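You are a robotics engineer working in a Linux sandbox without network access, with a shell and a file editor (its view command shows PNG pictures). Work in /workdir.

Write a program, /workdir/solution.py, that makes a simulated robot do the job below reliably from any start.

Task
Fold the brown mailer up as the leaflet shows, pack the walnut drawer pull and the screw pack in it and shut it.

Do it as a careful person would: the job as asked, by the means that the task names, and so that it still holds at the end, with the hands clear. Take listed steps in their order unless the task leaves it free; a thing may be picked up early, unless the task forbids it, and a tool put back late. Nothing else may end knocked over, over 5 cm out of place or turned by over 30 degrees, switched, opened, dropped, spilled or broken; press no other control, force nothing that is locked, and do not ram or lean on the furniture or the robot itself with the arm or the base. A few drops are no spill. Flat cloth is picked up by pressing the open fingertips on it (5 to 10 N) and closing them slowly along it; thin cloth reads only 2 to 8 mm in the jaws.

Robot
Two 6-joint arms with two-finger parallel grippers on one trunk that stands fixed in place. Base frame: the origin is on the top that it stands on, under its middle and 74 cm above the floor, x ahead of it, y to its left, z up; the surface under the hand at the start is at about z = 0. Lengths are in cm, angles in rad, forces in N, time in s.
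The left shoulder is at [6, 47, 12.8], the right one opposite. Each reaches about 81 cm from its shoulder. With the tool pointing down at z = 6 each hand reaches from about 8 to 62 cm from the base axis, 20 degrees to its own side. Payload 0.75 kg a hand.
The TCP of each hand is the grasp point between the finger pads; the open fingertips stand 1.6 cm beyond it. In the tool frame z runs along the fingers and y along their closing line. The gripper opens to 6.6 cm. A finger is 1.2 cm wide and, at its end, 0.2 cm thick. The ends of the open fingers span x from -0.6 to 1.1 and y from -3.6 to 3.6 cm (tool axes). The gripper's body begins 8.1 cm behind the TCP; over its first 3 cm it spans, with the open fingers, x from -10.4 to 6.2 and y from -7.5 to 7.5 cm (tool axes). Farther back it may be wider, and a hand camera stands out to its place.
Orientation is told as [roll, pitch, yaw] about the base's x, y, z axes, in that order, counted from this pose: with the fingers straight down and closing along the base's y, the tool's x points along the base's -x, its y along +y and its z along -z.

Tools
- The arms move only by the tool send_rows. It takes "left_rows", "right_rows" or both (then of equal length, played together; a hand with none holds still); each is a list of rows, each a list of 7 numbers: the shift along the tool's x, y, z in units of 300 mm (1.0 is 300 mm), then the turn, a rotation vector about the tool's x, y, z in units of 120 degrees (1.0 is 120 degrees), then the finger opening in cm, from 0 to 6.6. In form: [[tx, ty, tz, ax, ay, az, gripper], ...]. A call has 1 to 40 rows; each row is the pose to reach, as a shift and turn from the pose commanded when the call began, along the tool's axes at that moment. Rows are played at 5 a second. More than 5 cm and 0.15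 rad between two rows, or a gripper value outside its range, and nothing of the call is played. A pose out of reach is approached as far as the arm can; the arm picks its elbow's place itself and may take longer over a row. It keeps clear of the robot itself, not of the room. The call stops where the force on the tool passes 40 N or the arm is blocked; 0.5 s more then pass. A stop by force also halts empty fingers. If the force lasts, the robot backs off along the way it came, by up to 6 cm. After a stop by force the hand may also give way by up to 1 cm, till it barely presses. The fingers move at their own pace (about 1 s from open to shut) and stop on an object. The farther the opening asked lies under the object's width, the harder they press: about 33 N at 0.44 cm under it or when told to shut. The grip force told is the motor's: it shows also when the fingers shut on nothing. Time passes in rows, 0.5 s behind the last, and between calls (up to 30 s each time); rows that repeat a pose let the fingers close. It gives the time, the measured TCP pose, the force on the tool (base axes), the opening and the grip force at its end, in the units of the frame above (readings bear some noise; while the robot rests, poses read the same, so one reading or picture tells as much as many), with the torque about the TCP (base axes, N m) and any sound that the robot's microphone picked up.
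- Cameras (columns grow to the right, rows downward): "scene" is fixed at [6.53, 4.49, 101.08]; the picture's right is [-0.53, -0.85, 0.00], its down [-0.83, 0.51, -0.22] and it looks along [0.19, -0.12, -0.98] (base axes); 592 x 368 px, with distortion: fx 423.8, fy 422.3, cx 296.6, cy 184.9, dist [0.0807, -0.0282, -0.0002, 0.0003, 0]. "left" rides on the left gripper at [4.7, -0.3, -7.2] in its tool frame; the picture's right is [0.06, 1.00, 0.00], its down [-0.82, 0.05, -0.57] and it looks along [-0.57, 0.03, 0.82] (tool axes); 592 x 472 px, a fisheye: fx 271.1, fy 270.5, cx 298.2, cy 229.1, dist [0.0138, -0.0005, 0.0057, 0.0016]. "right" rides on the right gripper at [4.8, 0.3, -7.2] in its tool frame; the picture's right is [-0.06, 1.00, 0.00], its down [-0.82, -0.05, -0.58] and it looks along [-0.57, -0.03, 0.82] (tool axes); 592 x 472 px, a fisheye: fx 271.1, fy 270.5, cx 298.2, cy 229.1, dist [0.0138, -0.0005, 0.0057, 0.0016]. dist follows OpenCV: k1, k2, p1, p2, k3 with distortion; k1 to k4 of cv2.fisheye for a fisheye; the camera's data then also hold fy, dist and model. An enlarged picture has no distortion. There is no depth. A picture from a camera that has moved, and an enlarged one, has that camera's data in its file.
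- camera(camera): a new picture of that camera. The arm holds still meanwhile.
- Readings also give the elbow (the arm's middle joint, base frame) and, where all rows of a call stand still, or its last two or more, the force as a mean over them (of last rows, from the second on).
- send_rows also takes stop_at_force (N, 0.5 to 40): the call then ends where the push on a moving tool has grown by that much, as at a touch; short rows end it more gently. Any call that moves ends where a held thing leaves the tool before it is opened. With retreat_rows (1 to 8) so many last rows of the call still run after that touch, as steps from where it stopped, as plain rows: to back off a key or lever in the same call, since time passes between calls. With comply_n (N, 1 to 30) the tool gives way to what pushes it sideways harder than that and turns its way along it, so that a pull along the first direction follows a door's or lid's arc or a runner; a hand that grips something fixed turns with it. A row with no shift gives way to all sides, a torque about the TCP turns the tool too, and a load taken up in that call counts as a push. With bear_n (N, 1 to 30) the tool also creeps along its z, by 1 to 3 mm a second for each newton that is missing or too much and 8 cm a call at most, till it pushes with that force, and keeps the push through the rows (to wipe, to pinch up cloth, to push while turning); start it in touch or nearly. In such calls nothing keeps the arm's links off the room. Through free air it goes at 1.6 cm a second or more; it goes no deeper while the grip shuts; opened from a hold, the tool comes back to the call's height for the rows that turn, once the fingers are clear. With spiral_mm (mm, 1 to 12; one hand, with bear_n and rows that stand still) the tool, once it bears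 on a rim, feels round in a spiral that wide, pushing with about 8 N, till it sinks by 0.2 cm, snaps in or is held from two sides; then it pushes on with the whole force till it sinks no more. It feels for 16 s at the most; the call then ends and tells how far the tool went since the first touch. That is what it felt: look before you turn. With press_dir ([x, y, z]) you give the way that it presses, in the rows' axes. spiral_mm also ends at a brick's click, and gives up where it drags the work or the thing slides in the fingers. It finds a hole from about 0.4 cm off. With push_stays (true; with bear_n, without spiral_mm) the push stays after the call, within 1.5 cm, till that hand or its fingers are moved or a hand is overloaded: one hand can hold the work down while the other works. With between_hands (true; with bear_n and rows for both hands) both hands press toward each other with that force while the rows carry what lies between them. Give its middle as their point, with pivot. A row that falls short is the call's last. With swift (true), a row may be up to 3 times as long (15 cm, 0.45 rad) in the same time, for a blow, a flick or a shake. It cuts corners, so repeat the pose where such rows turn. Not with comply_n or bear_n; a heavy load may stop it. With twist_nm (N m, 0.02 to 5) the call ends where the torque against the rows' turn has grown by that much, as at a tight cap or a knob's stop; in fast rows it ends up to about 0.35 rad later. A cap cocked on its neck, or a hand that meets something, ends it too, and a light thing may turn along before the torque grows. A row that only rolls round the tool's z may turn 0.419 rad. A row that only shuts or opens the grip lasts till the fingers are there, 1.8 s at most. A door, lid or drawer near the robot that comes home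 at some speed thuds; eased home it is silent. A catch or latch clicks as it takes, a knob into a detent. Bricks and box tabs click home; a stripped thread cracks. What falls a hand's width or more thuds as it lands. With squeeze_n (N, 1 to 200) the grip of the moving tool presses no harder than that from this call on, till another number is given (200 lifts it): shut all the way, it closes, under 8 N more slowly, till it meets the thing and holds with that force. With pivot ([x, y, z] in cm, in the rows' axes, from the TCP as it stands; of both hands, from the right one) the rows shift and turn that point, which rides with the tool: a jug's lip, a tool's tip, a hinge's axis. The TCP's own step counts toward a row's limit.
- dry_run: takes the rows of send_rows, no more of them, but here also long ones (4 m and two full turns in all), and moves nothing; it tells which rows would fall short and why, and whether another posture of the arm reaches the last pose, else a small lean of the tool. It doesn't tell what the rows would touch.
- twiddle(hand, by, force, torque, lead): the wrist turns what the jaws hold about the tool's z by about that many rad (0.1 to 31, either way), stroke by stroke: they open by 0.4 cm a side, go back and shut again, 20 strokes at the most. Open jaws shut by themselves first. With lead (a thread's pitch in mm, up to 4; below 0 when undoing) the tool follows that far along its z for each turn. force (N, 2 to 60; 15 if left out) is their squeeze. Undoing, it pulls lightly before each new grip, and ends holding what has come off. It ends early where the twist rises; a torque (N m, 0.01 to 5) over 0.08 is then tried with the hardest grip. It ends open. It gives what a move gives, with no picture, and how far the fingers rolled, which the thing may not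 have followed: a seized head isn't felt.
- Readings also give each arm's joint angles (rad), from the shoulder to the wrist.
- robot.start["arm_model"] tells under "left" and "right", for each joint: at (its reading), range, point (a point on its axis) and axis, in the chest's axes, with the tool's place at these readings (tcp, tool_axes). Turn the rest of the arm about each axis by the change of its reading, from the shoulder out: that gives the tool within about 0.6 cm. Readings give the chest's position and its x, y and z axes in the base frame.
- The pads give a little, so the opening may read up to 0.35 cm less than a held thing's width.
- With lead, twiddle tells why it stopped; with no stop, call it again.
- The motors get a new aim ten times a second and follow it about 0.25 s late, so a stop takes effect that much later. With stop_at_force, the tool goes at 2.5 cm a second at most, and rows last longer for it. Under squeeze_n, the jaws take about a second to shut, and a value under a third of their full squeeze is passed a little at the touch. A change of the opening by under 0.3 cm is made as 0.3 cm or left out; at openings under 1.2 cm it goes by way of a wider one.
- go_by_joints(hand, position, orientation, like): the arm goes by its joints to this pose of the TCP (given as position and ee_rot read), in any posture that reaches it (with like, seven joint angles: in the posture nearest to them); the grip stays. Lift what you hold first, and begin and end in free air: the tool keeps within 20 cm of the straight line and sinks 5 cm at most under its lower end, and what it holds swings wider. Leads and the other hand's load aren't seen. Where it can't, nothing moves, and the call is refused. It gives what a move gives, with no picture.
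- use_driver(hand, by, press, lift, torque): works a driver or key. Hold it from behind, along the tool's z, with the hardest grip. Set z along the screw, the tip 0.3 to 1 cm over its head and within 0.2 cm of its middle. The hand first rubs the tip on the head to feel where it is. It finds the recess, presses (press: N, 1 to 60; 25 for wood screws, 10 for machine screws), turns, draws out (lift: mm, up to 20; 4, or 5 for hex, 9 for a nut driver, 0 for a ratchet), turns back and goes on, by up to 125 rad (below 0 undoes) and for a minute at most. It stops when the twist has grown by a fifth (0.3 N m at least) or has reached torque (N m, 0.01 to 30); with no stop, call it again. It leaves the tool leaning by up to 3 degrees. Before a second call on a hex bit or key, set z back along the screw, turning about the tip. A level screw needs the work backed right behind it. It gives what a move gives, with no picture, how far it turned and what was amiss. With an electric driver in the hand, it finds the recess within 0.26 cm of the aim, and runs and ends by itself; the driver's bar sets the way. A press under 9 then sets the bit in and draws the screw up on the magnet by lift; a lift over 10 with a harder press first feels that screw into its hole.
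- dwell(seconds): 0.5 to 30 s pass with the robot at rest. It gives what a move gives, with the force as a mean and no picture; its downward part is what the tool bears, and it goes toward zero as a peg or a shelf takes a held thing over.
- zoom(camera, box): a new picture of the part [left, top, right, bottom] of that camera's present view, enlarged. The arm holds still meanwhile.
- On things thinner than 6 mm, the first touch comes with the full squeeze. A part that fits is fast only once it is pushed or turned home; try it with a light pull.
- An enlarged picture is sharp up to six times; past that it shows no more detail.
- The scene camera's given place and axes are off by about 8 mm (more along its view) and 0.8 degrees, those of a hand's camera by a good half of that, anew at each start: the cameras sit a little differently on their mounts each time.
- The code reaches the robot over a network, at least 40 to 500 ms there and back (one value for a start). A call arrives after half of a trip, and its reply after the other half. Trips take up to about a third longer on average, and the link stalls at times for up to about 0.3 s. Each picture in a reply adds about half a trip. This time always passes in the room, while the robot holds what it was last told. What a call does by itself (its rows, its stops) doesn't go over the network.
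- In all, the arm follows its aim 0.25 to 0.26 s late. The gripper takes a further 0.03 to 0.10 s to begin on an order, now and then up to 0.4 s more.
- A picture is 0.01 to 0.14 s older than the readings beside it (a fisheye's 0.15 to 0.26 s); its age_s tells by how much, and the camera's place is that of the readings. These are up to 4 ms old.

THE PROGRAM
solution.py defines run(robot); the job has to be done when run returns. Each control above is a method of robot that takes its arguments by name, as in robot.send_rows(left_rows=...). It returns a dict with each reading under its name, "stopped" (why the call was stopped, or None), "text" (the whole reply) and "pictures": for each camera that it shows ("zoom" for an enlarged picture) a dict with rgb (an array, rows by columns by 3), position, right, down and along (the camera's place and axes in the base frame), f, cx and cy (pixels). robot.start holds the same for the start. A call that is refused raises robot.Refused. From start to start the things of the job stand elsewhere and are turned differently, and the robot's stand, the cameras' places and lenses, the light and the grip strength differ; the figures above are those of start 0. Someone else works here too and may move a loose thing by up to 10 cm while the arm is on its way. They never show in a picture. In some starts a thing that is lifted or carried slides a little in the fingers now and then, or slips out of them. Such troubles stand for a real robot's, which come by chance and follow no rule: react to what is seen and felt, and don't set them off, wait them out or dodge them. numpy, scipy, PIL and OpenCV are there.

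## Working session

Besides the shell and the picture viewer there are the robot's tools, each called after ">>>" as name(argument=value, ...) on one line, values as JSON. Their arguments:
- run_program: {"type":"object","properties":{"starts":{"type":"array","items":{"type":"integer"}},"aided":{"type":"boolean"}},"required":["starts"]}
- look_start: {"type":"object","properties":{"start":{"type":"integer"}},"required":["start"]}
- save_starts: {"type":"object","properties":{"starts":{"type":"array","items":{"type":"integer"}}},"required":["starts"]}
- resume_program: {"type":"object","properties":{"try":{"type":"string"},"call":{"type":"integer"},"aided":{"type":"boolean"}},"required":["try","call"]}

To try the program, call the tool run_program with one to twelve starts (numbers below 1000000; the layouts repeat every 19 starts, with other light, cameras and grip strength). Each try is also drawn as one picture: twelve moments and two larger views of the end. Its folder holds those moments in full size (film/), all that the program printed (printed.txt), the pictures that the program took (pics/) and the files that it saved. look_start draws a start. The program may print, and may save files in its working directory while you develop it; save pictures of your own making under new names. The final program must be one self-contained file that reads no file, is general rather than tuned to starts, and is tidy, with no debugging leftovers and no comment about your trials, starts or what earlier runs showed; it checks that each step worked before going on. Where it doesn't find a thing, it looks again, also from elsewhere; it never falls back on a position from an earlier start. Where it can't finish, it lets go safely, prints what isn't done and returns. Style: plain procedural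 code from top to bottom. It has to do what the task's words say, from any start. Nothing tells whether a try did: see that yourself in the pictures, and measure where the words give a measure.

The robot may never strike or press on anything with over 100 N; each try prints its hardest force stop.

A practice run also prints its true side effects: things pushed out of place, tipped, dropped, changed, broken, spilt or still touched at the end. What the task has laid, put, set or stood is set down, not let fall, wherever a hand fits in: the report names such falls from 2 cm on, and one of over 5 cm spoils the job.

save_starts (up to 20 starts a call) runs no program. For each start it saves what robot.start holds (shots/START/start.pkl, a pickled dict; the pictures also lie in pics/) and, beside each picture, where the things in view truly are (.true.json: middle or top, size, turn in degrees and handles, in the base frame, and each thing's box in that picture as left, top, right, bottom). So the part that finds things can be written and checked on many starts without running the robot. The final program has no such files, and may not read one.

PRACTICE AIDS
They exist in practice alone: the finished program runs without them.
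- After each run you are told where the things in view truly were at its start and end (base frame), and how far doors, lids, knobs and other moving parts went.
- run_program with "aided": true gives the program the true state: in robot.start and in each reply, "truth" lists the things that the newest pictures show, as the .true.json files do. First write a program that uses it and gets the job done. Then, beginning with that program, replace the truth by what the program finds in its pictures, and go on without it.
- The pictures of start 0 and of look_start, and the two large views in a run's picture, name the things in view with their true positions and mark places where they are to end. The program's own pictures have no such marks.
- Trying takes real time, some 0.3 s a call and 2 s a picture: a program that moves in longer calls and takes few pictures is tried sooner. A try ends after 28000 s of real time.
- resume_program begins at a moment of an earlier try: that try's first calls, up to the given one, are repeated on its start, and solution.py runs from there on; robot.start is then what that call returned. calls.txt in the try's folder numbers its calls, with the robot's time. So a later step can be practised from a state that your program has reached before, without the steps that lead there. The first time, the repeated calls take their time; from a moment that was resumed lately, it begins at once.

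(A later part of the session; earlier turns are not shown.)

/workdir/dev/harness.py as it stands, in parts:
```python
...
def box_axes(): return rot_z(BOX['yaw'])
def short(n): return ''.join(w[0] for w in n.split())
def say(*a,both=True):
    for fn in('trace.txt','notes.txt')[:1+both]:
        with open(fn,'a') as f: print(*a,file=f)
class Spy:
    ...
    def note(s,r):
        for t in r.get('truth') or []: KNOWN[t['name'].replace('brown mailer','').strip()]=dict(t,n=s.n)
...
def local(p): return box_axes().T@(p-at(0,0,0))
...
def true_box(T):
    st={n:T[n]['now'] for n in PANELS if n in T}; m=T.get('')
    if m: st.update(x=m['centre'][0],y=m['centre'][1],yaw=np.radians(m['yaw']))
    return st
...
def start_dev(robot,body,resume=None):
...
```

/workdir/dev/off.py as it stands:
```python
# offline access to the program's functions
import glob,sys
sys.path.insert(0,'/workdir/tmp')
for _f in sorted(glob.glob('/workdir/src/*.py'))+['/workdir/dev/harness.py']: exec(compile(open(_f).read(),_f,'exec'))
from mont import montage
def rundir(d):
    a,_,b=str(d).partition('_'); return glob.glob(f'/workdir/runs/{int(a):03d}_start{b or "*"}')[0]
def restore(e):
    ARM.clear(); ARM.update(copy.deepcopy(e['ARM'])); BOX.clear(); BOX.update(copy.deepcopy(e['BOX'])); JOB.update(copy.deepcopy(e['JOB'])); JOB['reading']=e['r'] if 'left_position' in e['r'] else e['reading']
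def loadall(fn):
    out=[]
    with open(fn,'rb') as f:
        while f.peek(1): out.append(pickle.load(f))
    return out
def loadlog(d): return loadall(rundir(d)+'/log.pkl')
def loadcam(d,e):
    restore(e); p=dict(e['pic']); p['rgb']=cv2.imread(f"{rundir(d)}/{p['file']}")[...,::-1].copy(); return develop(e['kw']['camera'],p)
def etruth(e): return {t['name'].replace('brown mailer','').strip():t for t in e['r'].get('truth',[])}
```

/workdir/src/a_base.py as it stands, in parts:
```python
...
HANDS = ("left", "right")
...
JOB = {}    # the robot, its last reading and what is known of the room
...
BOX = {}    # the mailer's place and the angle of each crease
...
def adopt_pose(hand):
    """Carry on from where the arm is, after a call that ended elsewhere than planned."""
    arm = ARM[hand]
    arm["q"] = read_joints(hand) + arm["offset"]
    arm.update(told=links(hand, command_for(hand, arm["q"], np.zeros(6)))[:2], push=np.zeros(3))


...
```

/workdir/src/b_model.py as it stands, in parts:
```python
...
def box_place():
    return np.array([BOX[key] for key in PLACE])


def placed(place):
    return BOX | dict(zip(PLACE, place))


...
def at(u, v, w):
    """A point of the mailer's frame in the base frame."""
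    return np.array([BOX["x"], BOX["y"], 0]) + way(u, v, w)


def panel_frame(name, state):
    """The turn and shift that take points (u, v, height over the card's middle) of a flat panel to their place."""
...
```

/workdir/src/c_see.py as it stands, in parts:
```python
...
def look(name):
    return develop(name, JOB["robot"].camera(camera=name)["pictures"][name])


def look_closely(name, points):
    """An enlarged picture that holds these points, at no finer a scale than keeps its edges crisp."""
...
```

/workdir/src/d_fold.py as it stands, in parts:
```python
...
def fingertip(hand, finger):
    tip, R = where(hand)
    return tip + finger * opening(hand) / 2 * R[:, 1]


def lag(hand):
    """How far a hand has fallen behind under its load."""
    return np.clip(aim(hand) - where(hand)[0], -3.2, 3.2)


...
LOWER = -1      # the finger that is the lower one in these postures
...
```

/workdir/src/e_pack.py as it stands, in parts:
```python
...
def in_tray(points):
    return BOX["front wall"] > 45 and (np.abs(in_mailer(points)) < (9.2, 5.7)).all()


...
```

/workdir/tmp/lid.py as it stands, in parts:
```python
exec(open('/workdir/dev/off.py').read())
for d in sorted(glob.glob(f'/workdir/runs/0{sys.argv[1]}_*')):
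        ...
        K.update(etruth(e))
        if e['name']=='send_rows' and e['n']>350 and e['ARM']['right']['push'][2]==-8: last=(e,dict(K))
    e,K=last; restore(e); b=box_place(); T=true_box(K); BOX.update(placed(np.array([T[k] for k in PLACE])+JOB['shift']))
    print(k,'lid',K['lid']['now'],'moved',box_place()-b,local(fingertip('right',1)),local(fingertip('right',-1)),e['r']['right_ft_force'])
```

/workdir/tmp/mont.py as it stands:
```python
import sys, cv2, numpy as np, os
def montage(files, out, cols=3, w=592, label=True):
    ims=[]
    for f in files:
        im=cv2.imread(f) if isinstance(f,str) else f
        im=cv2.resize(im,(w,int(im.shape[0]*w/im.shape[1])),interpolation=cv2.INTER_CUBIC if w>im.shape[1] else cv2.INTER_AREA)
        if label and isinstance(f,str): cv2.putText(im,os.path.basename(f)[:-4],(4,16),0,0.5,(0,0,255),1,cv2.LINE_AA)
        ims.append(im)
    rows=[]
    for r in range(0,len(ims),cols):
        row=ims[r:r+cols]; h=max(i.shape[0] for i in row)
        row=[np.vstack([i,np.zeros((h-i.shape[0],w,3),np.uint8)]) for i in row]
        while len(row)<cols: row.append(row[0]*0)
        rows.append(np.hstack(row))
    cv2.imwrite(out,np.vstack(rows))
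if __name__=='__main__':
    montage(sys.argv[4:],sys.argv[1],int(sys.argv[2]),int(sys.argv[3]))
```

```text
truly, at the end (base frame, cm): brown mailer middle [17.4, 2.2, 0.2], turned -90.0 degrees; walnut drawer pull middle [16.0, 2.3, 1.6], turned 90.0 degrees; brown mailer left wall top middle [17.4, 11.2, 5.4], turned to 94.9 degrees (shut 90.0, open 0.0); brown mailer right wall top middle [17.4, -6.8, 5.5], turned to 86.7 degrees (shut 90.0, open 0.0); brown mailer left outer wall middle [17.4, 11.6, 2.8], turned to 89.5 degrees (shut 90.0, open 0.0); brown mailer left lid wing middle [17.4, 10.0, 3.4], turned to 103.0 degrees (shut 90.0, open 0.0); brown mailer left inner wall middle [17.4, 10.8, 2.8], turned to 84.3 degrees (shut 90.0, open 0.0); brown mailer left front ear middle [14.4, 11.2, 2.7], turned to 89.4 degrees (shut 90.0, open 0.0); brown mailer right outer wall middle [17.4, -7.1, 2.8], turned to 89.5 degrees (shut 90.0, open 0.0); brown mailer right back ear middle [20.3, -6.8, 2.6], turned to 89.4 degrees (shut 90.0, open 0.0); brown mailer right lid wing middle [17.4, -5.6, 3.4], turned to 103.0 degrees (shut 90.0, open 0.0); brown mailer right inner wall middle [17.4, -6.4, 2.9], turned to 92.5 degrees (shut 90.0, open 0.0); brown mailer right front ear middle [14.4, -6.8, 2.7], turned to 89.4 degrees (shut 90.0, open 0.0); brown mailer lid middle [17.4, 2.2, 5.2], turned to 91.3 degrees (shut 90.0, open 0.0); brown mailer back wall middle [22.5, 2.2, 2.8], turned to 91.4 degrees (shut 90.0, open 0.0); brown mailer tuck flap middle [12.5, 2.2, 2.7], turned to 88.2 degrees (shut 90.0, open 0.0)
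truly, parts that move: brown mailer right inner wall turns from 90 (shut) to 0 (open) degrees: 0 at the start, 0 to 133.3 on the way, 92.5 at the end; brown mailer right wall top turns from 90 (shut) to 0 (open) degrees: -0 at the start, -0.6 to 98.9 on the way, 86.7 at the end; brown mailer left front ear turns from 90 (shut) to 0 (open) degrees: -0 at the start, -30.2 to 130.4 on the way, 89.4 at the end; brown mailer right back ear turns from 90 (shut) to 0 (open) degrees: 0 at the start, -24.9 to 168.3 on the way, 89.4 at the end; brown mailer right outer wall turns from 90 (shut) to 0 (open) degrees: -0 at the start, -0.2 to 90.6 on the way, 89.5 at the end; brown mailer right lid wing turns from 90 (shut) to 0 (open) degrees: 0 at the start, -2.9 to 172 on the way, 103 at the end; brown mailer left inner wall turns from 90 (shut) to 0 (open) degrees: -0 at the start, -0 to 108.1 on the way, 84.3 at the end; brown mailer left wall top turns from 90 (shut) to 0 (open) degrees: -0 at the start, -0.7 to 99.4 on the way, 94.9 at the end
```

```bash
cd /workdir && ./brief 60 | grep -v "MARK 12\|click" | cut -c1-200; cat > tmp/cnt.py <<'E'
import sys,glob,re,collections
for r in sys.argv[1:]:
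  for d in sorted(glob.glob(f'/workdir/runs/{int(r):03d}_*')):
    t=open(d+'/trace.txt').read(); c=collections.Counter(re.findall(r'\] (\w+):',t))
    norm=dict(raise_front_wall=2,raise_back_wall=1,overfold=16,fold_ear=8,raise_side=6,nudge_back_wall=0,crease_flap=3,pinch_wing=4,bend_wing=9,take=12,put=8,flatten_ear=1,plough=4,slide_tray=0,open_lid=0)
    print(d[-12:],{k:c[k]-v for k,v in norm.items() if c[k]!=v},'pin',c['pin'],'slide',c['slide_blank'],'roll',c['roll_over'],'pry',c['pry'],'lid',c['lead_lid'],'click',t.count('click'))
E
python3 tmp/cnt.py 58 60
```

```text
== runs/060_start108
[223 508s] see fold_back_wall d[ 1  0 -1] bw=87/87 rbe=-10/-10 rlw=13/16 BAD
[347 878s] see fold_side d[-1 -6 -1] BAD bw=89/89 fw=91/90 low=87/90? lwt=94/92 liw=99/87
[355 903s] FIT FAILED ()
[359 903s] FIT FAILED ()
[408 1062s] see fold_wings_and_flap d[ 3  2 -2] BAD rlw=108/103? l=-22/-22
== runs/060_start117
[33 44s] spot pull scene None [20.6, 32.7, 1.3] 167.0 0
[36 50s] spot pull right None [20.6, 32.7, 1.3] 167.0 0
[37 50s] spot pull scene None [20.6, 32.7, 1.3] 167.0 0
[346 860s] see fold_side d[-2 -4  0] BAD bw=89/89 fw=90/90 low=88/90? lwt=65/86 liw=115/93
[354 884s] see pin d[-2 -4  0] BAD
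[416 1065s] spot pack left [20.   3.8 91.2] [20.2, 5.1, 1.4] 92.0 0
== runs/060_start65
== runs/060_start70
[368 910s] see fold_wings_and_flap d[ 3  1 -2] BAD l=-25/-21 rlw=-3/-2?
[375 935s] see fold_wings_and_flap d[ 4  1 -2] BAD rlw=53/52? l=-24/-21
[400 997s] spot pack left [20.4  3.1 89.6] [20.8, 4.2, 1.4] 95.0 0
== runs/060_start71
[24 29s] spot pack scene [   9.1  -31.3 -151.9] [10.5, -32.1, 1.1] -152.0 0
[27 39s] spot pack right [  9.3 -31.6  30.4] [10.5, -32.1, 1.1] -152.0 0
[32 45s] spot pack right [  9.1 -31.5  26.8] [10.5, -32.1, 1.1] -152.0 0
[34 47s] spot pack right [  9.2 -31.5  26. ] [10.5, -32.1, 1.1] -152.0 0
[355 945s] spot pack right [ 36.9 -36.4  17.6] [38.1, -36.5, 1.1] -160.0 0
[357 947s] spot pack right [ 36.9 -36.6  21.1] [38.1, -36.5, 1.1] -160.0 0
[362 957s] see stow d[ 4 -1  0] BAD
[371 976s] spot pull right [ 31.2 -45.    0.6] [32.4, -44.9, 1.3] 1.0 0
[373 980s] spot pull right [ 31.2 -45.1  -0.2] [32.4, -44.9, 1.3] 1.0 0
== runs/060_start75
[32 41s] spot pull scene None [31.0, -29.9, 1.3] -11.0 0
[376 920s] spot pack scene [ 21.3  -1.3 -87.5] [20.0, -1.2, 1.4] 89.0 0
== runs/060_start77
[27 44s] spot pack right None [45.5, -14.9, 1.1] -134.0 0
== runs/060_start79
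[33 38s] spot pull scene [ 18.9  32.5 -15.4] [20.6, 32.7, 1.3] 167.0 0
[402 968s] see fold_wings_and_flap d[3 3 0] BAD rlw=103/103? l=-24/-21
== runs/060_start84
[164 350s] see raise_back_wall d[-1  1  1] rlw=12/16 BAD
== runs/060_start89
[315 714s] see fold_side d[ 1 -3 -1] BAD low=48/48 fw=89/90 bw=89/89
[331 752s] see fold_side d[-2 -6 -1] BAD bw=90/89 fw=89/90 low=88/90? lwt=86/92 liw=101/87
[339 771s] see pin d[-1 -5 -1] BAD
== runs/060_start90
[27 42s] spot pack right [  9.3 -31.8  26.3] [10.5, -32.1, 1.1] -152.0 0
[28 42s] spot pull scene None [13.9, -21.0, 1.3] 13.0 0
[30 46s] spot pull right None [13.9, -21.0, 1.3] 13.0 0
[35 53s] spot pack right [  9.3 -31.7  25.6] [10.5, -32.1, 1.1] -152.0 0
[37 56s] spot pack right [  9.2 -31.7  24.9] [10.5, -32.1, 1.1] -152.0 0
== runs/060_start98
[33 50s] spot pull scene None [20.6, 32.7, 1.3] 167.0 0
[36 56s] spot pull right None [20.6, 32.7, 1.3] 167.0 0
[37 56s] spot pull scene None [20.6, 32.7, 1.3] 167.0 0
[349 922s] see pin d[-1 -4  0] BAD
[393 1076s] see fold_wings_and_flap d[ 4  2 -1] BAD rlw=107/103? l=-21/-21
[403 1101s] see stow d[ 4  1 -1] BAD
[411 1114s] spot pack left [21.1  3.7 90.3] [21.5, 4.9, 1.4] 89.0 0
/058_start19 {'nudge_back_wall': 1, 'take': -4} pin 12 slide 2 roll 24 pry 12 lid 10 click 2
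/058_start26 {'nudge_back_wall': 1, 'take': -4} pin 12 slide 2 roll 28 pry 13 lid 10 click 2
/058_start40 {'nudge_back_wall': 1, 'crease_flap': 3, 'take': -4} pin 12 slide 2 roll 28 pry 15 lid 10 click 2
/058_start46 {'overfold': 8, 'nudge_back_wall': 1, 'take': -2} pin 12 slide 4 roll 28 pry 13 lid 10 click 2
/058_start53 {'nudge_back_wall': 1, 'take': -4} pin 12 slide 2 roll 24 pry 11 lid 10 click 2
/058_start56 {'nudge_back_wall': 1, 'take': -2} pin 12 slide 2 roll 24 pry 14 lid 10 click 2
/058_start57 {'nudge_back_wall': 1, 'take': -2} pin 12 slide 2 roll 28 pry 12 lid 10 click 2
/058_start58 {'nudge_back_wall': 1, 'take': -4} pin 12 slide 3 roll 26 pry 14 lid 10 click 2
/058_start59 {'nudge_back_wall': 1, 'crease_flap': 3, 'take': -4} pin 12 slide 2 roll 24 pry 18 lid 10 click 2
/058_start60 {'nudge_back_wall': 1, 'take': -4} pin 12 slide 9 roll 26 pry 11 lid 10 click 2
/058_start61 {'nudge_back_wall': 1, 'take': -4} pin 12 slide 1 roll 28 pry 11 lid 10 click 2
/058_start62 {'nudge_back_wall': 1, 'take': -4} pin 12 slide 2 roll 24 pry 18 lid 10 click 2
060_start108 {'nudge_back_wall': 1} pin 12 slide 9 roll 26 pry 13 lid 10 click 2
060_start117 {'nudge_back_wall': 1} pin 12 slide 8 roll 26 pry 11 lid 10 click 2
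/060_start65 {'overfold': 16, 'nudge_back_wall': 1} pin 12 slide 2 roll 28 pry 12 lid 10 click 2
/060_start70 {'nudge_back_wall': 1} pin 12 slide 6 roll 28 pry 12 lid 10 click 2
/060_start71 {'nudge_back_wall': 1} pin 12 slide 2 roll 24 pry 13 lid 10 click 2
/060_start75 {'nudge_back_wall': 1} pin 12 slide 2 roll 24 pry 14 lid 10 click 2
/060_start77 {'nudge_back_wall': 1} pin 12 slide 2 roll 28 pry 13 lid 10 click 2
/060_start79 {'nudge_back_wall': 1, 'take': 1} pin 12 slide 8 roll 26 pry 11 lid 10 click 2
/060_start84 {'nudge_back_wall': 1} pin 12 slide 4 roll 28 pry 12 lid 10 click 2
/060_start89 {'nudge_back_wall': 1} pin 12 slide 6 roll 26 pry 15 lid 10 click 2
/060_start90 {'overfold': 8, 'nudge_back_wall': 1} pin 12 slide 2 roll 28 pry 13 lid 10 click 2
/060_start98 {'nudge_back_wall': 1} pin 12 slide 7 roll 24 pry 11 lid 10 click 2
```

```bash
cd /workdir && cat > tmp/force.py <<'E'
exec(open('/workdir/dev/off.py').read())
import collections
M=collections.defaultdict(list)
for r in sys.argv[1:]:
  for d in sorted(glob.glob(f'/workdir/runs/0{r}_*')):
    k=d.split('/')[-1].replace('start',''); who={int(n):w for n,w in re.findall(r'\[(\d+) \d+s\] (\w+):',open(d+'/trace.txt').read())}; m=collections.defaultdict(float)
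    for e in loadlog(k):
        if e['name']=='send_rows':
            w=who[min(n for n in who if n>=e['n'])]
            for h in HANDS: m[w,h]=max(m[w,h],np.linalg.norm(e['r'][h+'_ft_force']))
    for key,v in m.items(): M[key].append(v)
for key,v in M.items():
    if max(v)>22: print(key,np.sort(np.round(v)).astype(int))
E
python3 tmp/force.py 58 60; cat tmp/f.py | head -30; grep -h "see fold_.*_wall" runs/060_start{65,90}/trace.txt runs/058_start46/trace.txt
```

```text
('withdraw', 'left') [21 22 22 23 23 23 23 23 23 23 24 24 24 24 24 24 24 24 25 25 25 25 26 26]
('withdraw', 'right') [21 21 22 22 22 22 22 22 22 23 23 23 23 23 23 23 24 24 24 24 24 25 25 25]
('pin', 'left') [19 20 21 21 21 22 22 22 22 22 22 23 23 23 24 24 24 24 24 25 25 25 26 26]
('pin', 'right') [20 21 21 23 23 23 23 24 24 24 24 24 25 25 25 25 25 25 25 26 27 27 28 29]
('pry', 'left') [21 21 22 22 22 22 23 23 23 23 23 23 23 23 23 23 23 24 24 24 24 24 24 25]
('pry', 'right') [12 13 14 14 14 15 16 16 17 17 18 18 19 19 19 20 20 20 21 21 21 21 21 30]
('plough', 'left') [20 20 20 20 21 21 21 21 21 22 22 22 22 22 23 23 23 23 23 23 23 24 24 25]
('raise_front_wall', 'left') [20 21 21 22 22 22 22 22 22 22 23 23 23 23 23 23 23 23 24 24 24 25 25 26]
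('flatten_ear', 'left') [20 20 20 20 21 21 21 21 21 22 22 22 22 22 23 23 23 23 23 24 24 24 24 25]
('overfold', 'left') [20 20 21 21 21 21 22 22 22 22 22 23 24 24 24 24 24 25 25 25 26 26 26 26]
('raise_back_wall', 'left') [19 19 19 19 19 20 20 20 20 20 21 21 21 21 21 21 21 21 21 21 21 22 22 23]
('bend_wing', 'left') [20 20 21 21 21 22 22 22 22 23 23 23 23 23 23 24 24 24 24 25 25 25 25 26]
('bend_wing', 'right') [20 20 21 21 21 22 22 22 22 22 22 22 22 22 22 23 23 23 23 23 23 23 24 25]
('fold_ear', 'left') [20 20 21 21 21 22 22 22 22 23 23 23 24 24 24 24 24 24 24 25 25 26 26 26]
('fold_ear', 'right') [20 20 20 21 21 21 21 21 21 21 21 22 22 22 22 22 22 23 23 23 23 25 25 27]
('raise_side', 'right') [18 18 20 20 21 21 21 21 21 22 22 22 22 22 22 23 23 23 23 23 23 23 24 24]
('roll_over', 'left') [19 20 20 20 20 20 20 21 21 21 21 21 21 21 22 22 22 22 22 22 22 23 23 25]
('roll_over', 'right') [21 21 21 22 22 22 22 22 22 23 23 23 23 23 23 23 24 24 24 24 24 25 26 26]
('crease_flap', 'right') [20 21 21 21 21 21 22 22 22 22 22 23 23 23 23 23 23 24 24 24 24 25 25 26]
('pinch_wing', 'left') [18 18 19 20 20 20 20 20 20 20 20 20 20 20 21 21 21 21 21 22 22 22 23 23]
('pinch_wing', 'right') [20 20 21 21 21 22 22 22 22 22 22 22 22 23 23 23 23 23 23 23 23 24 24 25]
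exec(open('/workdir/dev/fits.py').read())
cv2.setNumThreads(1)
SPREAD=float(os.environ.get('S',2)); REACH=eval(os.environ.get('R','(6,4,4)'))
for a in sys.argv[1:]:
    d,first,last=a.split(':'); prev=None; E=[]; Q=[]; TT=0
    for f in fits(d):
        if not int(first)<=f['n']<=int(last): continue
        cams=fit_inputs(d,f)
        for k in PANELS:
            if not prev and k not in f['names']: BOX[k]=f['known'].get(k,BOX[k])
            if prev and f['before'][k]==prev[0][k]: BOX[k]=prev[1][k]
        if prev: BOX.update({k:prev[1][k] for k in PLACE})
        t=time.time(); ok=fit_box(cams,f['names']); TT+=time.time()-t; T=f['fresh']; q=float(ok)
        if f['ok']: prev=(f['after'],dict(BOX))
        e=lambda B:(np.array([B[k] for k in PLACE])-[T[k] for k in PLACE]-f['shift'])*[10,10,57.3] if 'x' in T else np.zeros(3)
        bad=[f"{short(n)}={BOX[n]:.0f}/{T[n]:.0f}" for n in f['names'] if n in T and abs(BOX[n]-T[n])>4]
        E.append(np.r_[e(f['after']),e(BOX)]); Q.append(q)
        if bad or q<0.55 or np.hypot(*e(BOX)[:2])>2.7: print(' ',f['n'],[short(n) for n in f['names']],E[-1].round(),f"{q:.2f}",*bad)
    print(d,'mean',np.mean(E,0).round(1),'sd',np.std(E,0).round(1),'q',np.min(Q).round(2),np.mean(Q).round(2),f'{TT/len(Q):.1f}s',len(Q))
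[117 230s] see fold_front_wall d[-1  1  0] fw=42/41 rfe=4/4
[137 285s] see fold_front_wall d[-1  1  1] fw=85/86 rfe=-3/-4
[153 330s] see fold_front_wall d[-1  1  1] fw=85/86 rfe=-3/-4
[169 376s] see fold_front_wall d[-1  2  1] fw=87/88 rfe=-11/-12
[191 442s] see fold_back_wall d[-1  1  1] bw=46/45 rlw=19/16?
[207 493s] see fold_back_wall d[0 1 1] bw=90/89 rbe=-15/-15 rlw=14/13
[213 514s] see fold_back_wall d[-1  1  1] bw=89/89 rbe=-15/-15 rlw=-1/-2
[119 244s] see fold_front_wall d[ 0 -1 -1] fw=43/43 rfe=3/3
[139 299s] see fold_front_wall d[-1  0 -1] fw=87/88 rfe=-12/-12
[162 369s] see fold_back_wall d[-1 -1 -1] bw=45/44 rlw=19/16?
[178 421s] see fold_back_wall d[ 0  0 -1] bw=85/84 rbe=-1/-1 rlw=16/16
[190 465s] see fold_back_wall d[-1  0 -1] bw=91/89 rbe=-16/-15 rlw=12/13
[196 486s] see fold_back_wall d[-1  0 -1] bw=90/89 rbe=-16/-15 rlw=-5/-4
[127 248s] see fold_front_wall d[-1  1  1] fw=44/43 rfe=2/3
[147 301s] see fold_front_wall d[-1  1  1] fw=85/86 rfe=-2/-2
[163 346s] see fold_front_wall d[-1  1  1] fw=86/87 rfe=-7/-7
[186 409s] see fold_back_wall d[-1  1  1] bw=45/44 rlw=21/18?
[202 458s] see fold_back_wall d[0 0 1] bw=88/87 rbe=-12/-12 rlw=18/17
[208 478s] see fold_back_wall d[-1 -1  1] bw=87/86 rbe=-12/-12 rlw=-3/-2
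```

```bash
cd /workdir && python3 - <<'E'
import re
def seq(d):
    out=[];t0=0
    for l in open(f'/workdir/runs/{d}/calls.txt'):
        n,t,_,w=l.split()[:4]; t=float(t)
        if w in('send_rows','go_by_joints'): out.append(('j' if w[0]=='g' else '')+f'{t-t0:.0f}')
        elif not out[-1].startswith('|'): out.append(f'|{n}:')
        t0=t
    return ' '.join(out)
for d in('059_start71','060_start71','059_start70','059_start65'): s=seq(d); print(d,s[s.index('|',len(s)//5):],'\n')
E
```

```text
059_start71 |98: 4 3 |102: 3 j2 5 2 9 4 2 5 3 j2 5 |115: 4 2 |119: 4 j2 7 1 1 2 3 2 j2 4 |131: 5 j2 5 1 1 1 1 1 9 7 4 2 j2 4 |147: 4 3 |151: 5 1 2 1 5 2 4 |160: 7 2 2 5 9 5 4 |169: 5 4 |173: 8 1 2 2 1 1 9 7 6 4 |185: 7 6 3 2 |191: 5 j2 9 4 2 5 j2 4 |203: 5 j2 9 4 2 2 j2 3 |213: 5 2 4 |218: 6 j2 9 5 2 5 j2 4 |230: 5 j2 9 4 2 2 j2 3 |240: 5 2 |244: 5 j2 7 7 5 9 1 2 j2 4 |257: 12 2 7 1 1 1 8 2 2 1 1 2 2 3 3 3 3 4 |277: 7 3 |281: 5 j2 9 7 8 9 1 2 j2 4 |294: 10 1 1 1 8 1 2 2 2 2 2 3 3 3 3 4 |312: 7 3 |316: 11 |320: 6 9 1 3 2 |327: 9 9 1 3 3 |336: 12 9 2 2 3 |343: 6 3 5 |348: 9 9 1 3 3 |357: 12 9 2 2 3 |364: 6 3 3 |369: 2 |371: 5 1 3 |375: 5 4 3 |380: 4 |385: 3 |387: 4 2 4 |391: 5 4 3 |396: 8 j2 6 6 2 2 2 1 1 1 2 2 2 9 9 5 2 1 j2 4 2 |424: 

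060_start71 |85: 3 j2 4 2 1 1 6 2 1 j2 4 |98: 4 3 |102: 4 j2 5 2 9 3 2 5 1 j2 4 |115: 4 2 |119: 4 j2 7 1 1 1 1 1 9 7 3 2 j2 4 |135: 5 3 |139: 5 1 2 2 1 5 2 4 |149: 7 2 2 5 9 5 4 |158: 5 4 |162: 8 2 2 2 1 1 9 7 5 4 |174: 8 6 3 2 |180: 5 j2 9 4 2 1 j2 3 |192: 5 j2 9 4 2 2 j2 3 |202: 5 2 4 |207: 6 j2 9 5 2 4 j2 4 |219: 5 j2 9 4 2 2 j2 3 |229: 5 2 |233: 4 j2 7 6 5 9 1 2 j2 4 |246: 12 2 9 1 1 1 1 8 1 2 1 1 2 2 3 3 4 |265: 8 3 |269: 5 j2 9 6 7 9 1 2 j2 4 |282: 10 1 1 1 8 2 2 1 2 2 2 3 3 4 |298: 7 3 |302: 8 |306: 5 9 1 3 2 |313: 8 9 1 3 3 |322: 12 9 2 2 3 |329: 6 3 5 |334: 8 9 1 3 3 |343: 12 9 2 2 3 |350: 6 3 3 |355: 2 |357: 5 1 3 |361: 5 4 3 |366: 4 |371: 3 |373: 4 1 4 |377: 6 4 3 |382: 7 j2 6 6 2 1 1 1 2 1 2 3 2 9 9 5 2 2 j2 4 2 |410: 

059_start70 |96: 3 |99: 3 |102: 4 |105: 3 |108: 6 4 |112: 3 j2 4 2 2 1 6 2 1 j2 4 |125: 3 3 |129: 4 j1 4 1 2 1 3 2 9 3 2 4 1 j1 4 |146: 4 2 |150: 4 j2 6 1 1 2 1 1 9 7 3 2 j2 4 |166: 4 3 |170: 5 1 2 1 1 5 2 4 |180: 7 2 2 5 9 5 4 |189: 5 4 |193: 8 1 1 1 1 1 9 7 5 4 |205: 8 6 3 2 |211: 5 j2 9 4 2 2 j2 3 |223: 5 j2 10 4 2 2 j2 3 |233: 4 2 4 |238: 6 j2 9 5 2 4 j2 4 |250: 4 j2 9 4 2 2 j2 4 |260: 5 2 |264: 4 j2 8 7 4 9 1 2 j1 4 |277: 12 2 7 1 1 1 8 1 2 1 2 1 2 2 2 2 3 3 4 |298: 8 3 |302: 5 j1 8 7 5 9 1 2 j2 4 |315: 9 1 1 1 8 2 1 1 2 1 1 2 2 2 3 3 4 |334: 7 3 |338: 9 |342: 6 9 1 4 2 |353: 8 9 1 3 3 |362: 12 9 2 2 2 |369: 6 3 4 |374: 8 9 1 3 3 |383: 12 9 2 2 2 |390: 5 5 |394: 2 |396: 5 1 3 |400: 5 4 3 |405: 4 |411: 3 |413: 4 1 3 |417: 5 4 3 |422: 8 j1 6 6 2 2 1 1 2 2 2 2 2 9 9 5 2 1 j2 5 2 |450: 

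059_start65 |98: 4 3 |102: 3 j2 5 2 9 3 2 5 2 j2 4 |115: 4 2 |119: 4 j2 7 1 1 2 3 2 j2 5 |131: 5 j2 5 1 1 1 1 1 9 7 4 2 j2 5 |147: 4 3 |151: 5 2 1 5 2 4 |159: 7 2 2 5 9 5 4 |168: 5 4 |172: 8 1 1 2 1 1 9 7 5 4 |184: 8 6 3 2 |190: 6 j2 9 4 2 1 j2 3 |202: 5 j2 9 4 2 2 j2 3 |212: 5 2 4 |217: 5 j2 10 5 2 5 j2 4 |229: 5 j2 9 4 2 2 j2 4 |239: 5 2 |243: 4 j2 8 7 6 9 1 2 j2 4 |256: 12 1 7 2 1 2 8 1 2 1 2 2 2 2 3 3 3 4 |276: 7 3 |280: 5 j2 9 6 5 9 1 2 j2 4 |293: 9 2 2 2 8 1 2 2 2 2 2 3 3 3 4 |310: 7 3 |314: 9 |318: 6 9 1 3 2 |325: 8 9 1 3 3 |334: 12 9 2 2 3 |341: 6 3 5 |346: 9 9 1 3 3 |355: 12 9 2 2 3 |362: 5 3 3 |367: 2 |369: 5 1 4 |373: 5 4 3 |378: 4 |383: 3 |385: 4 1 4 |389: 5 4 3 |394: 8 j2 6 6 2 2 2 1 1 1 2 2 2 2 9 9 5 2 1 j2 4 2 |423: 
```

```bash
cd /workdir && cat > tmp/ov.py <<'E'
exec(open('/workdir/dev/off.py').read())
for r in sys.argv[1:]:
  for d in sorted(glob.glob(f'/workdir/runs/0{r}_*')):
    k=d.split('/')[-1].replace('start',''); ns=[int(x) for x in re.findall(r'\[(\d+) \d+s\] overfold:',open(d+'/trace.txt').read())]; L={e['n']:e for e in loadlog(k)}; out=''; last=0
    for n in ns:
        e=L[n]; restore(e)
        if BOX['back wall']>10: break
        T=etruth(e); F=box_axes().T@e['r']['right_ft_force']; g=lambda n:f"{T[n]['now']:.0f}" if n in T else '?'
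        if n>last+3: out+=f"\n{k}:"; c=0
        c+=1
        if c in (1,3,4,5,6): out+=f" {g('front wall')},{g('right front ear')},{np.linalg.norm(F):.0f}N"
        if c in(6,):
            st=true_box(T); BOX.update(st); BOX.update(placed(box_place()+JOB['shift']*('x' in st))); R,s=panel_frame('front wall',BOX); out+=f" tip{((fingertip('right',LOWER)-s)@R+[0,5.15,0]).round(1)} lag{(box_axes().T@lag('right')).round(1)} F{F.round()}"
        last=n
    print(out[1:])
E
python3 tmp/ov.py 58 60
```

```text
058_19: 74,5,7N 112,5,8N 133,0,5N 142,-13,16N 146,-24,15N tip[ 5.5 -4.9 -0.6] lag[ 1.   0.3 -1.3] F[-4. -2. 14.]
058_26: 75,5,6N 111,5,7N 132,0,7N 142,-16,11N 146,-25,14N tip[ 5.5 -4.9 -0.5] lag[ 0.9  0.2 -1.3] F[-4. -1. 14.]
058_40: 77,6,7N 113,5,5N 132,0,5N 142,-12,13N 146,-25,16N tip[ 5.6 -4.9 -0.6] lag[ 1.   0.2 -1.5] F[-3. -1. 15.]
058_46: 71,4,6N 108,4,6N 127,1,5N 141,-12,10N 143,-19,10N tip[ 5.5 -4.9 -0.3] lag[ 0.9  0.1 -1.1] F[-4.  1. 10.]
058_46: 86,-2,5N 109,-2,6N 127,-2,6N 142,-14,11N 145,-23,10N tip[ 5.4 -4.7 -0.3] lag[ 0.7  0.2 -1. ] F[-3. -1. 10.]
058_53: 70,5,8N 109,5,5N 128,1,6N 141,-10,14N 144,-21,13N tip[ 5.4 -5.  -0.4] lag[ 1.   0.2 -1.3] F[-5.  0. 12.]
058_56: 76,5,7N 113,5,6N 133,0,4N 140,-10,12N 145,-22,15N tip[ 5.6 -4.8 -0.5] lag[ 1.   0.2 -1.4] F[-2. -1. 15.]
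058_57: 75,3,7N 113,3,6N 132,0,5N 143,-15,13N 146,-25,16N tip[ 5.5 -4.9 -0.6] lag[ 0.9  0.1 -1.4] F[-3.  0. 16.]
058_58: 74,6,7N 110,6,7N 134,0,6N 142,-12,13N 145,-23,14N tip[ 5.4 -4.7 -0.7] lag[ 1.1  0.4 -1.4] F[-3. -1. 13.]
058_59: 77,4,7N 114,4,6N 133,0,4N 142,-13,13N 145,-24,16N tip[ 5.6 -4.8 -0.6] lag[ 0.9  0.3 -1.3] F[-2. -1. 16.]
058_60: 71,4,6N 109,4,6N 129,1,6N 141,-10,14N 144,-20,16N tip[ 5.6 -4.9 -0.4] lag[ 0.8 -0.1 -1.5] F[-2.  0. 16.]
058_61: 70,6,7N 107,6,6N 125,1,7N 142,-12,18N 146,-25,14N tip[ 5.6 -5.2 -0.3] lag[ 0.7 -0.3 -1.3] F[-1.  1. 14.]
058_62: 79,5,8N 114,4,6N 135,-0,7N 144,-18,15N 147,-27,13N tip[ 5.7 -4.7 -0.7] lag[ 0.7  0.3 -1.1] F[ 1. -1. 13.]
060_108: 71,6,7N 108,6,7N 123,2,6N 141,-10,15N 146,-26,15N tip[ 5.5 -4.9 -0.5] lag[ 0.8 -0.2 -1.4] F[-2.  1. 15.]
060_117: 72,4,6N 109,4,5N 130,0,7N 142,-13,15N 145,-24,14N tip[ 5.4 -4.9 -0.4] lag[ 0.8 -0.  -1.2] F[-0. -0. 14.]
060_65: 67,4,8N 105,4,6N 126,1,7N 140,-8,13N 143,-18,13N tip[ 5.4 -5.1 -0.2] lag[ 0.8 -0.3 -1.2] F[-5.  2. 12.]
060_65: 86,-4,5N 105,-4,5N 125,-4,6N 142,-14,12N 144,-21,12N tip[ 5.4 -5.2 -0.1] lag[ 0.6 -0.6 -1.2] F[-3.  1. 12.]
060_65: 86,-4,5N 107,-4,4N 128,-4,8N 143,-15,13N 145,-24,13N tip[ 5.2 -5.1 -0.1] lag[ 0.7 -0.4 -1.3] F[-2.  2. 13.]
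060_70: 69,5,8N 108,5,7N 126,1,7N 141,-12,11N 145,-22,14N tip[ 5.5 -5.1 -0.5] lag[ 0.8 -0.  -1.4] F[-1.  0. 14.]
060_71: 74,5,7N 111,5,5N 129,1,6N 142,-14,17N 146,-26,13N tip[ 5.6 -4.9 -0.5] lag[ 0.7 -0.  -1.2] F[-1.  0. 13.]
060_75: 77,4,7N 113,4,5N 134,-0,6N 141,-11,14N 145,-22,13N tip[ 5.6 -4.7 -0.6] lag[ 0.6  0.3 -1.2] F[ 1. -1. 13.]
060_77: 72,5,6N 113,4,7N 131,0,6N 143,-18,14N 147,-28,15N tip[ 5.5 -5.1 -0.5] lag[ 0.9  0.  -1.3] F[-1.  0. 14.]
060_79: 71,5,6N 108,5,7N 124,2,6N 141,-11,15N 144,-21,13N tip[ 5.5 -4.8 -0.4] lag[ 0.8 -0.3 -1.2] F[-2.  2. 13.]
060_84: 69,4,6N 107,4,6N 125,1,6N 140,-9,12N 143,-18,12N tip[ 5.5 -5.1 -0.2] lag[ 0.8 -0.  -1.2] F[-3.  1. 12.]
060_89: 72,5,7N 110,5,6N 125,2,8N 140,-9,13N 143,-19,14N tip[ 5.5 -4.9 -0.4] lag[ 0.8 -0.2 -1.4] F[-3.  1. 13.]
060_90: 73,6,8N 110,6,6N 132,0,5N 141,-12,14N 145,-24,12N tip[ 5.6 -4.8 -0.5] lag[ 0.9  0.5 -1.1] F[-4. -0. 12.]
060_98: 72,4,7N 110,4,5N 130,1,7N 141,-12,16N 145,-24,15N tip[ 5.4 -5.  -0.4] lag[ 0.8 -0.1 -1.1] F[-1. -1. 15.]
```

```bash
cd /workdir && ls runs/060_start71/state* && cat > dev/e.py <<'E'
def body():
    r=JOB['robot'].start; JOB['reading']=r; JOB['robot'].note(r); say(r['text']); say({short(k):v for k,v in true_box(KNOWN).items()})
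    for h in HANDS: adopt_pose(h)
    BOX.update(true_box(KNOWN)); BOX.update(placed(box_place()+JOB['shift']))
    say(local(fingertip('right',LOWER)),local(fingertip('right',-LOWER)),local(fingertip('left',1)),local(fingertip('left',-1)))
    look('right'); look('left'); look_closely('scene',np.array([at(0,-7,0),at(16,-7,0),at(16,4,0),at(0,4,0)]))
def run(robot): start_dev(robot,body,'/workdir/runs/060_start71/state_84.pkl')
E
./mk dev/e.py; sed -n 119,127p runs/059_start71/calls.txt
```

```text
runs/060_start71/state_136.pkl
runs/060_start71/state_181.pkl
runs/060_start71/state_23.pkl
runs/060_start71/state_230.pkl
runs/060_start71/state_266.pkl
runs/060_start71/state_299.pkl
runs/060_start71/state_351.pkl
runs/060_start71/state_369.pkl
runs/060_start71/state_385.pkl
runs/060_start71/state_412.pkl
runs/060_start71/state_46.pkl
runs/060_start71/state_82.pkl
119 232.7 s zoom
120 233.2 s zoom
121 237.3 s send_rows
122 238.8 s go_by_joints
123 245.6 s send_rows
124 246.8 s send_rows
125 248.2 s send_rows
126 249.8 s send_rows
127 253.1 s send_rows
```

```bash
cd /workdir && sed -i 's/state_84/state_82/' dev/e.py && ./mk dev/e.py
```

```text
(no output)
```

>>> resume_program(try="059_start71", call=126, aided=true)

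```text
start 71: the program ran to its end; ended at 251 s after 3 calls; force stops 1, the hardest at 40 N; side effects: order box front is still touched; order box back is still touched; picture: runs/061_start71/film.png
truly, at the start (base frame, cm): brown mailer middle [16.7, 4.1, 0.2], turned -116.0 degrees; walnut drawer pull middle [14.0, -21.0, 1.3], turned 13.0 degrees; brown mailer inside top [17.1, 3.9, 0.3], turned -116.0 degrees; screw pack middle [10.5, -32.1, 1.1], turned -152.0 degrees; brown mailer left inner wall middle [24.5, 20.2, 0.2], turned to -0.0 degrees (shut 90.0, open 0.0); brown mailer left wall top middle [23.2, 17.6, 0.2], turned to -0.0 degrees (shut 90.0, open 0.0)
truly, at the end (base frame, cm): brown mailer middle [18.4, 0.1, 0.2], turned -91.0 degrees; walnut drawer pull middle [32.5, -44.9, 1.3], turned 1.0 degrees; brown mailer inside top [18.8, 0.1, 0.3], turned -91.0 degrees; screw pack middle [38.0, -36.6, 1.1], turned -160.0 degrees; brown mailer back wall middle [26.3, 0.0, 0.2], turned to 0.0 degrees (shut 90.0, open 0.0); brown mailer right front ear middle [14.2, -11.0, 2.4], turned to 3.4 degrees (shut 90.0, open 0.0); brown mailer front wall middle [14.3, 0.2, 2.6], turned to 112.7 degrees (shut 90.0, open 0.0); brown mailer right outer wall middle [18.3, -11.8, 0.2], turned to 0.1 degrees (shut 90.0, open 0.0); brown mailer left back ear middle [26.3, 11.3, 0.2], turned to 0.7 degrees (shut 90.0, open 0.0); brown mailer left outer wall middle [18.6, 12.1, 0.2], turned to 0.3 degrees (shut 90.0, open 0.0); brown mailer right wall top middle [18.2, -14.8, 0.2], turned to 1.1 degrees (shut 90.0, open 0.0); brown mailer left front ear middle [14.4, 11.4, 2.5], turned to -0.0 degrees (shut 90.0, open 0.0); brown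 mailer lid middle [33.9, -0.1, 0.2], turned to 0.0 degrees (shut 90.0, open 0.0); brown mailer right inner wall middle [18.2, -17.7, 0.2], turned to -0.0 degrees (shut 90.0, open 0.0); brown mailer left wall top middle [18.7, 15.1, 0.2], turned to -0.0 degrees (shut 90.0, open 0.0); brown mailer right back ear middle [25.9, -11.2, 0.2], turned to 0.3 degrees (shut 90.0, open 0.0)
truly, parts that move: brown mailer left inner wall turns from 90 (shut) to 0 (open) degrees: -0 at the start, -0 to -0 on the way, -0 at the end; brown mailer left wall top turns from 90 (shut) to 0 (open) degrees: -0 at the start, -0 to -0 on the way, -0 at the end; brown mailer left outer wall turns from 90 (shut) to 0 (open) degrees: -0 at the start, -0 to 0.4 on the way, 0.3 at the end; brown mailer left front ear turns from 90 (shut) to 0 (open) degrees: -0 at the start, -0 to 0.1 on the way, -0 at the end; brown mailer right lid wing turns from 90 (shut) to 0 (open) degrees: 0 at the start, 0 to 0.1 on the way, 0.1 at the end; brown mailer right back ear turns from 90 (shut) to 0 (open) degrees: 0 at the start, 0 to 0.3 on the way, 0.3 at the end; brown mailer left back ear turns from 90 (shut) to 0 (open) degrees: 0 at the start, 0 to 0.7 on the way, 0.7 at the end; brown mailer right inner wall turns from 90 (shut) to 0 (open) degrees: 0 at the start, 0 to 0 on the way, -0 at the end
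```

```bash
cd /workdir && cat runs/061_*/notes.txt | cut -c1-400 && python3 tmp/mont.py tmp/a.png 3 450 runs/061_*/p/*.png
```

```text
clock: 249.8
left_position: [22.07, 2.39, 2.19]
left_ee_rot: [-0.075, -0.524, -1.725]
left_ft_force: [-1.4, 1.8, 2.0]
left_moment: [-0.01, -0.21, 0.06]
left_gripper_width: 4.56
left_gripper_force: 0.1
left_joint angles: [1.072, 0.38, 0.0, 1.878, 0.681, 0.611, -1.185]
left_elbow: [14.0, 32.4, 38.49]
right_position: [13.48, -5.59, 6.44]
right_ee_rot: [0.969, 0.412, -0.929]
right_ft_force: [-3.2, 6.3, -1.7]
right_moment: [-0.07, 0.23, 0.06]
right_gripper_width: 1.1
right_gripper_force: 0.2
right_joint angles: [1.677, 0.168, 0.0, 2.363, 1.236, -0.677, 1.372]
right_elbow: [4.91, -36.21, 41.38]
left joints allow a turn about the tool's z of: [1.745, -4.189]
right joints allow a turn about the tool's z of: [1.571, -4.363]
chest position: [0.0, -0.01, 12.81]
chest axes: [[1.0, 0.0, 0.0], [0.0, 1.0, 0.0], [0.0, 0.0, 1.0]]
stops so far: 1, the hardest at 40 N
stopped in row 2 (left hand): the force on the tool passed its limit at 40 N (the readings are from after the stop); the commanded pose is now the measured one
{'fw': 117.5, 'bw': 0.0, 'l': -0.0, 'tf': -0.0, 'lfe': -0.0, 'lbe': 0.7, 'llw': 0.4, 'low': 0.4, 'lwt': -0.0, 'liw': -0.0, 'rfe': 2.7, 'rbe': 0.3, 'rlw': 0.2, 'row': 0.0, 'rwt': 1.2, 'riw': -0.0, 'x': 18.2, 'y': np.float64(-1.6057029118347832)}
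[ 5.13 -3.64  4.18] [ 4.97 -2.9   4.98] [-0.98  6.02  0.64] [-2.07  1.59  0.64]
```

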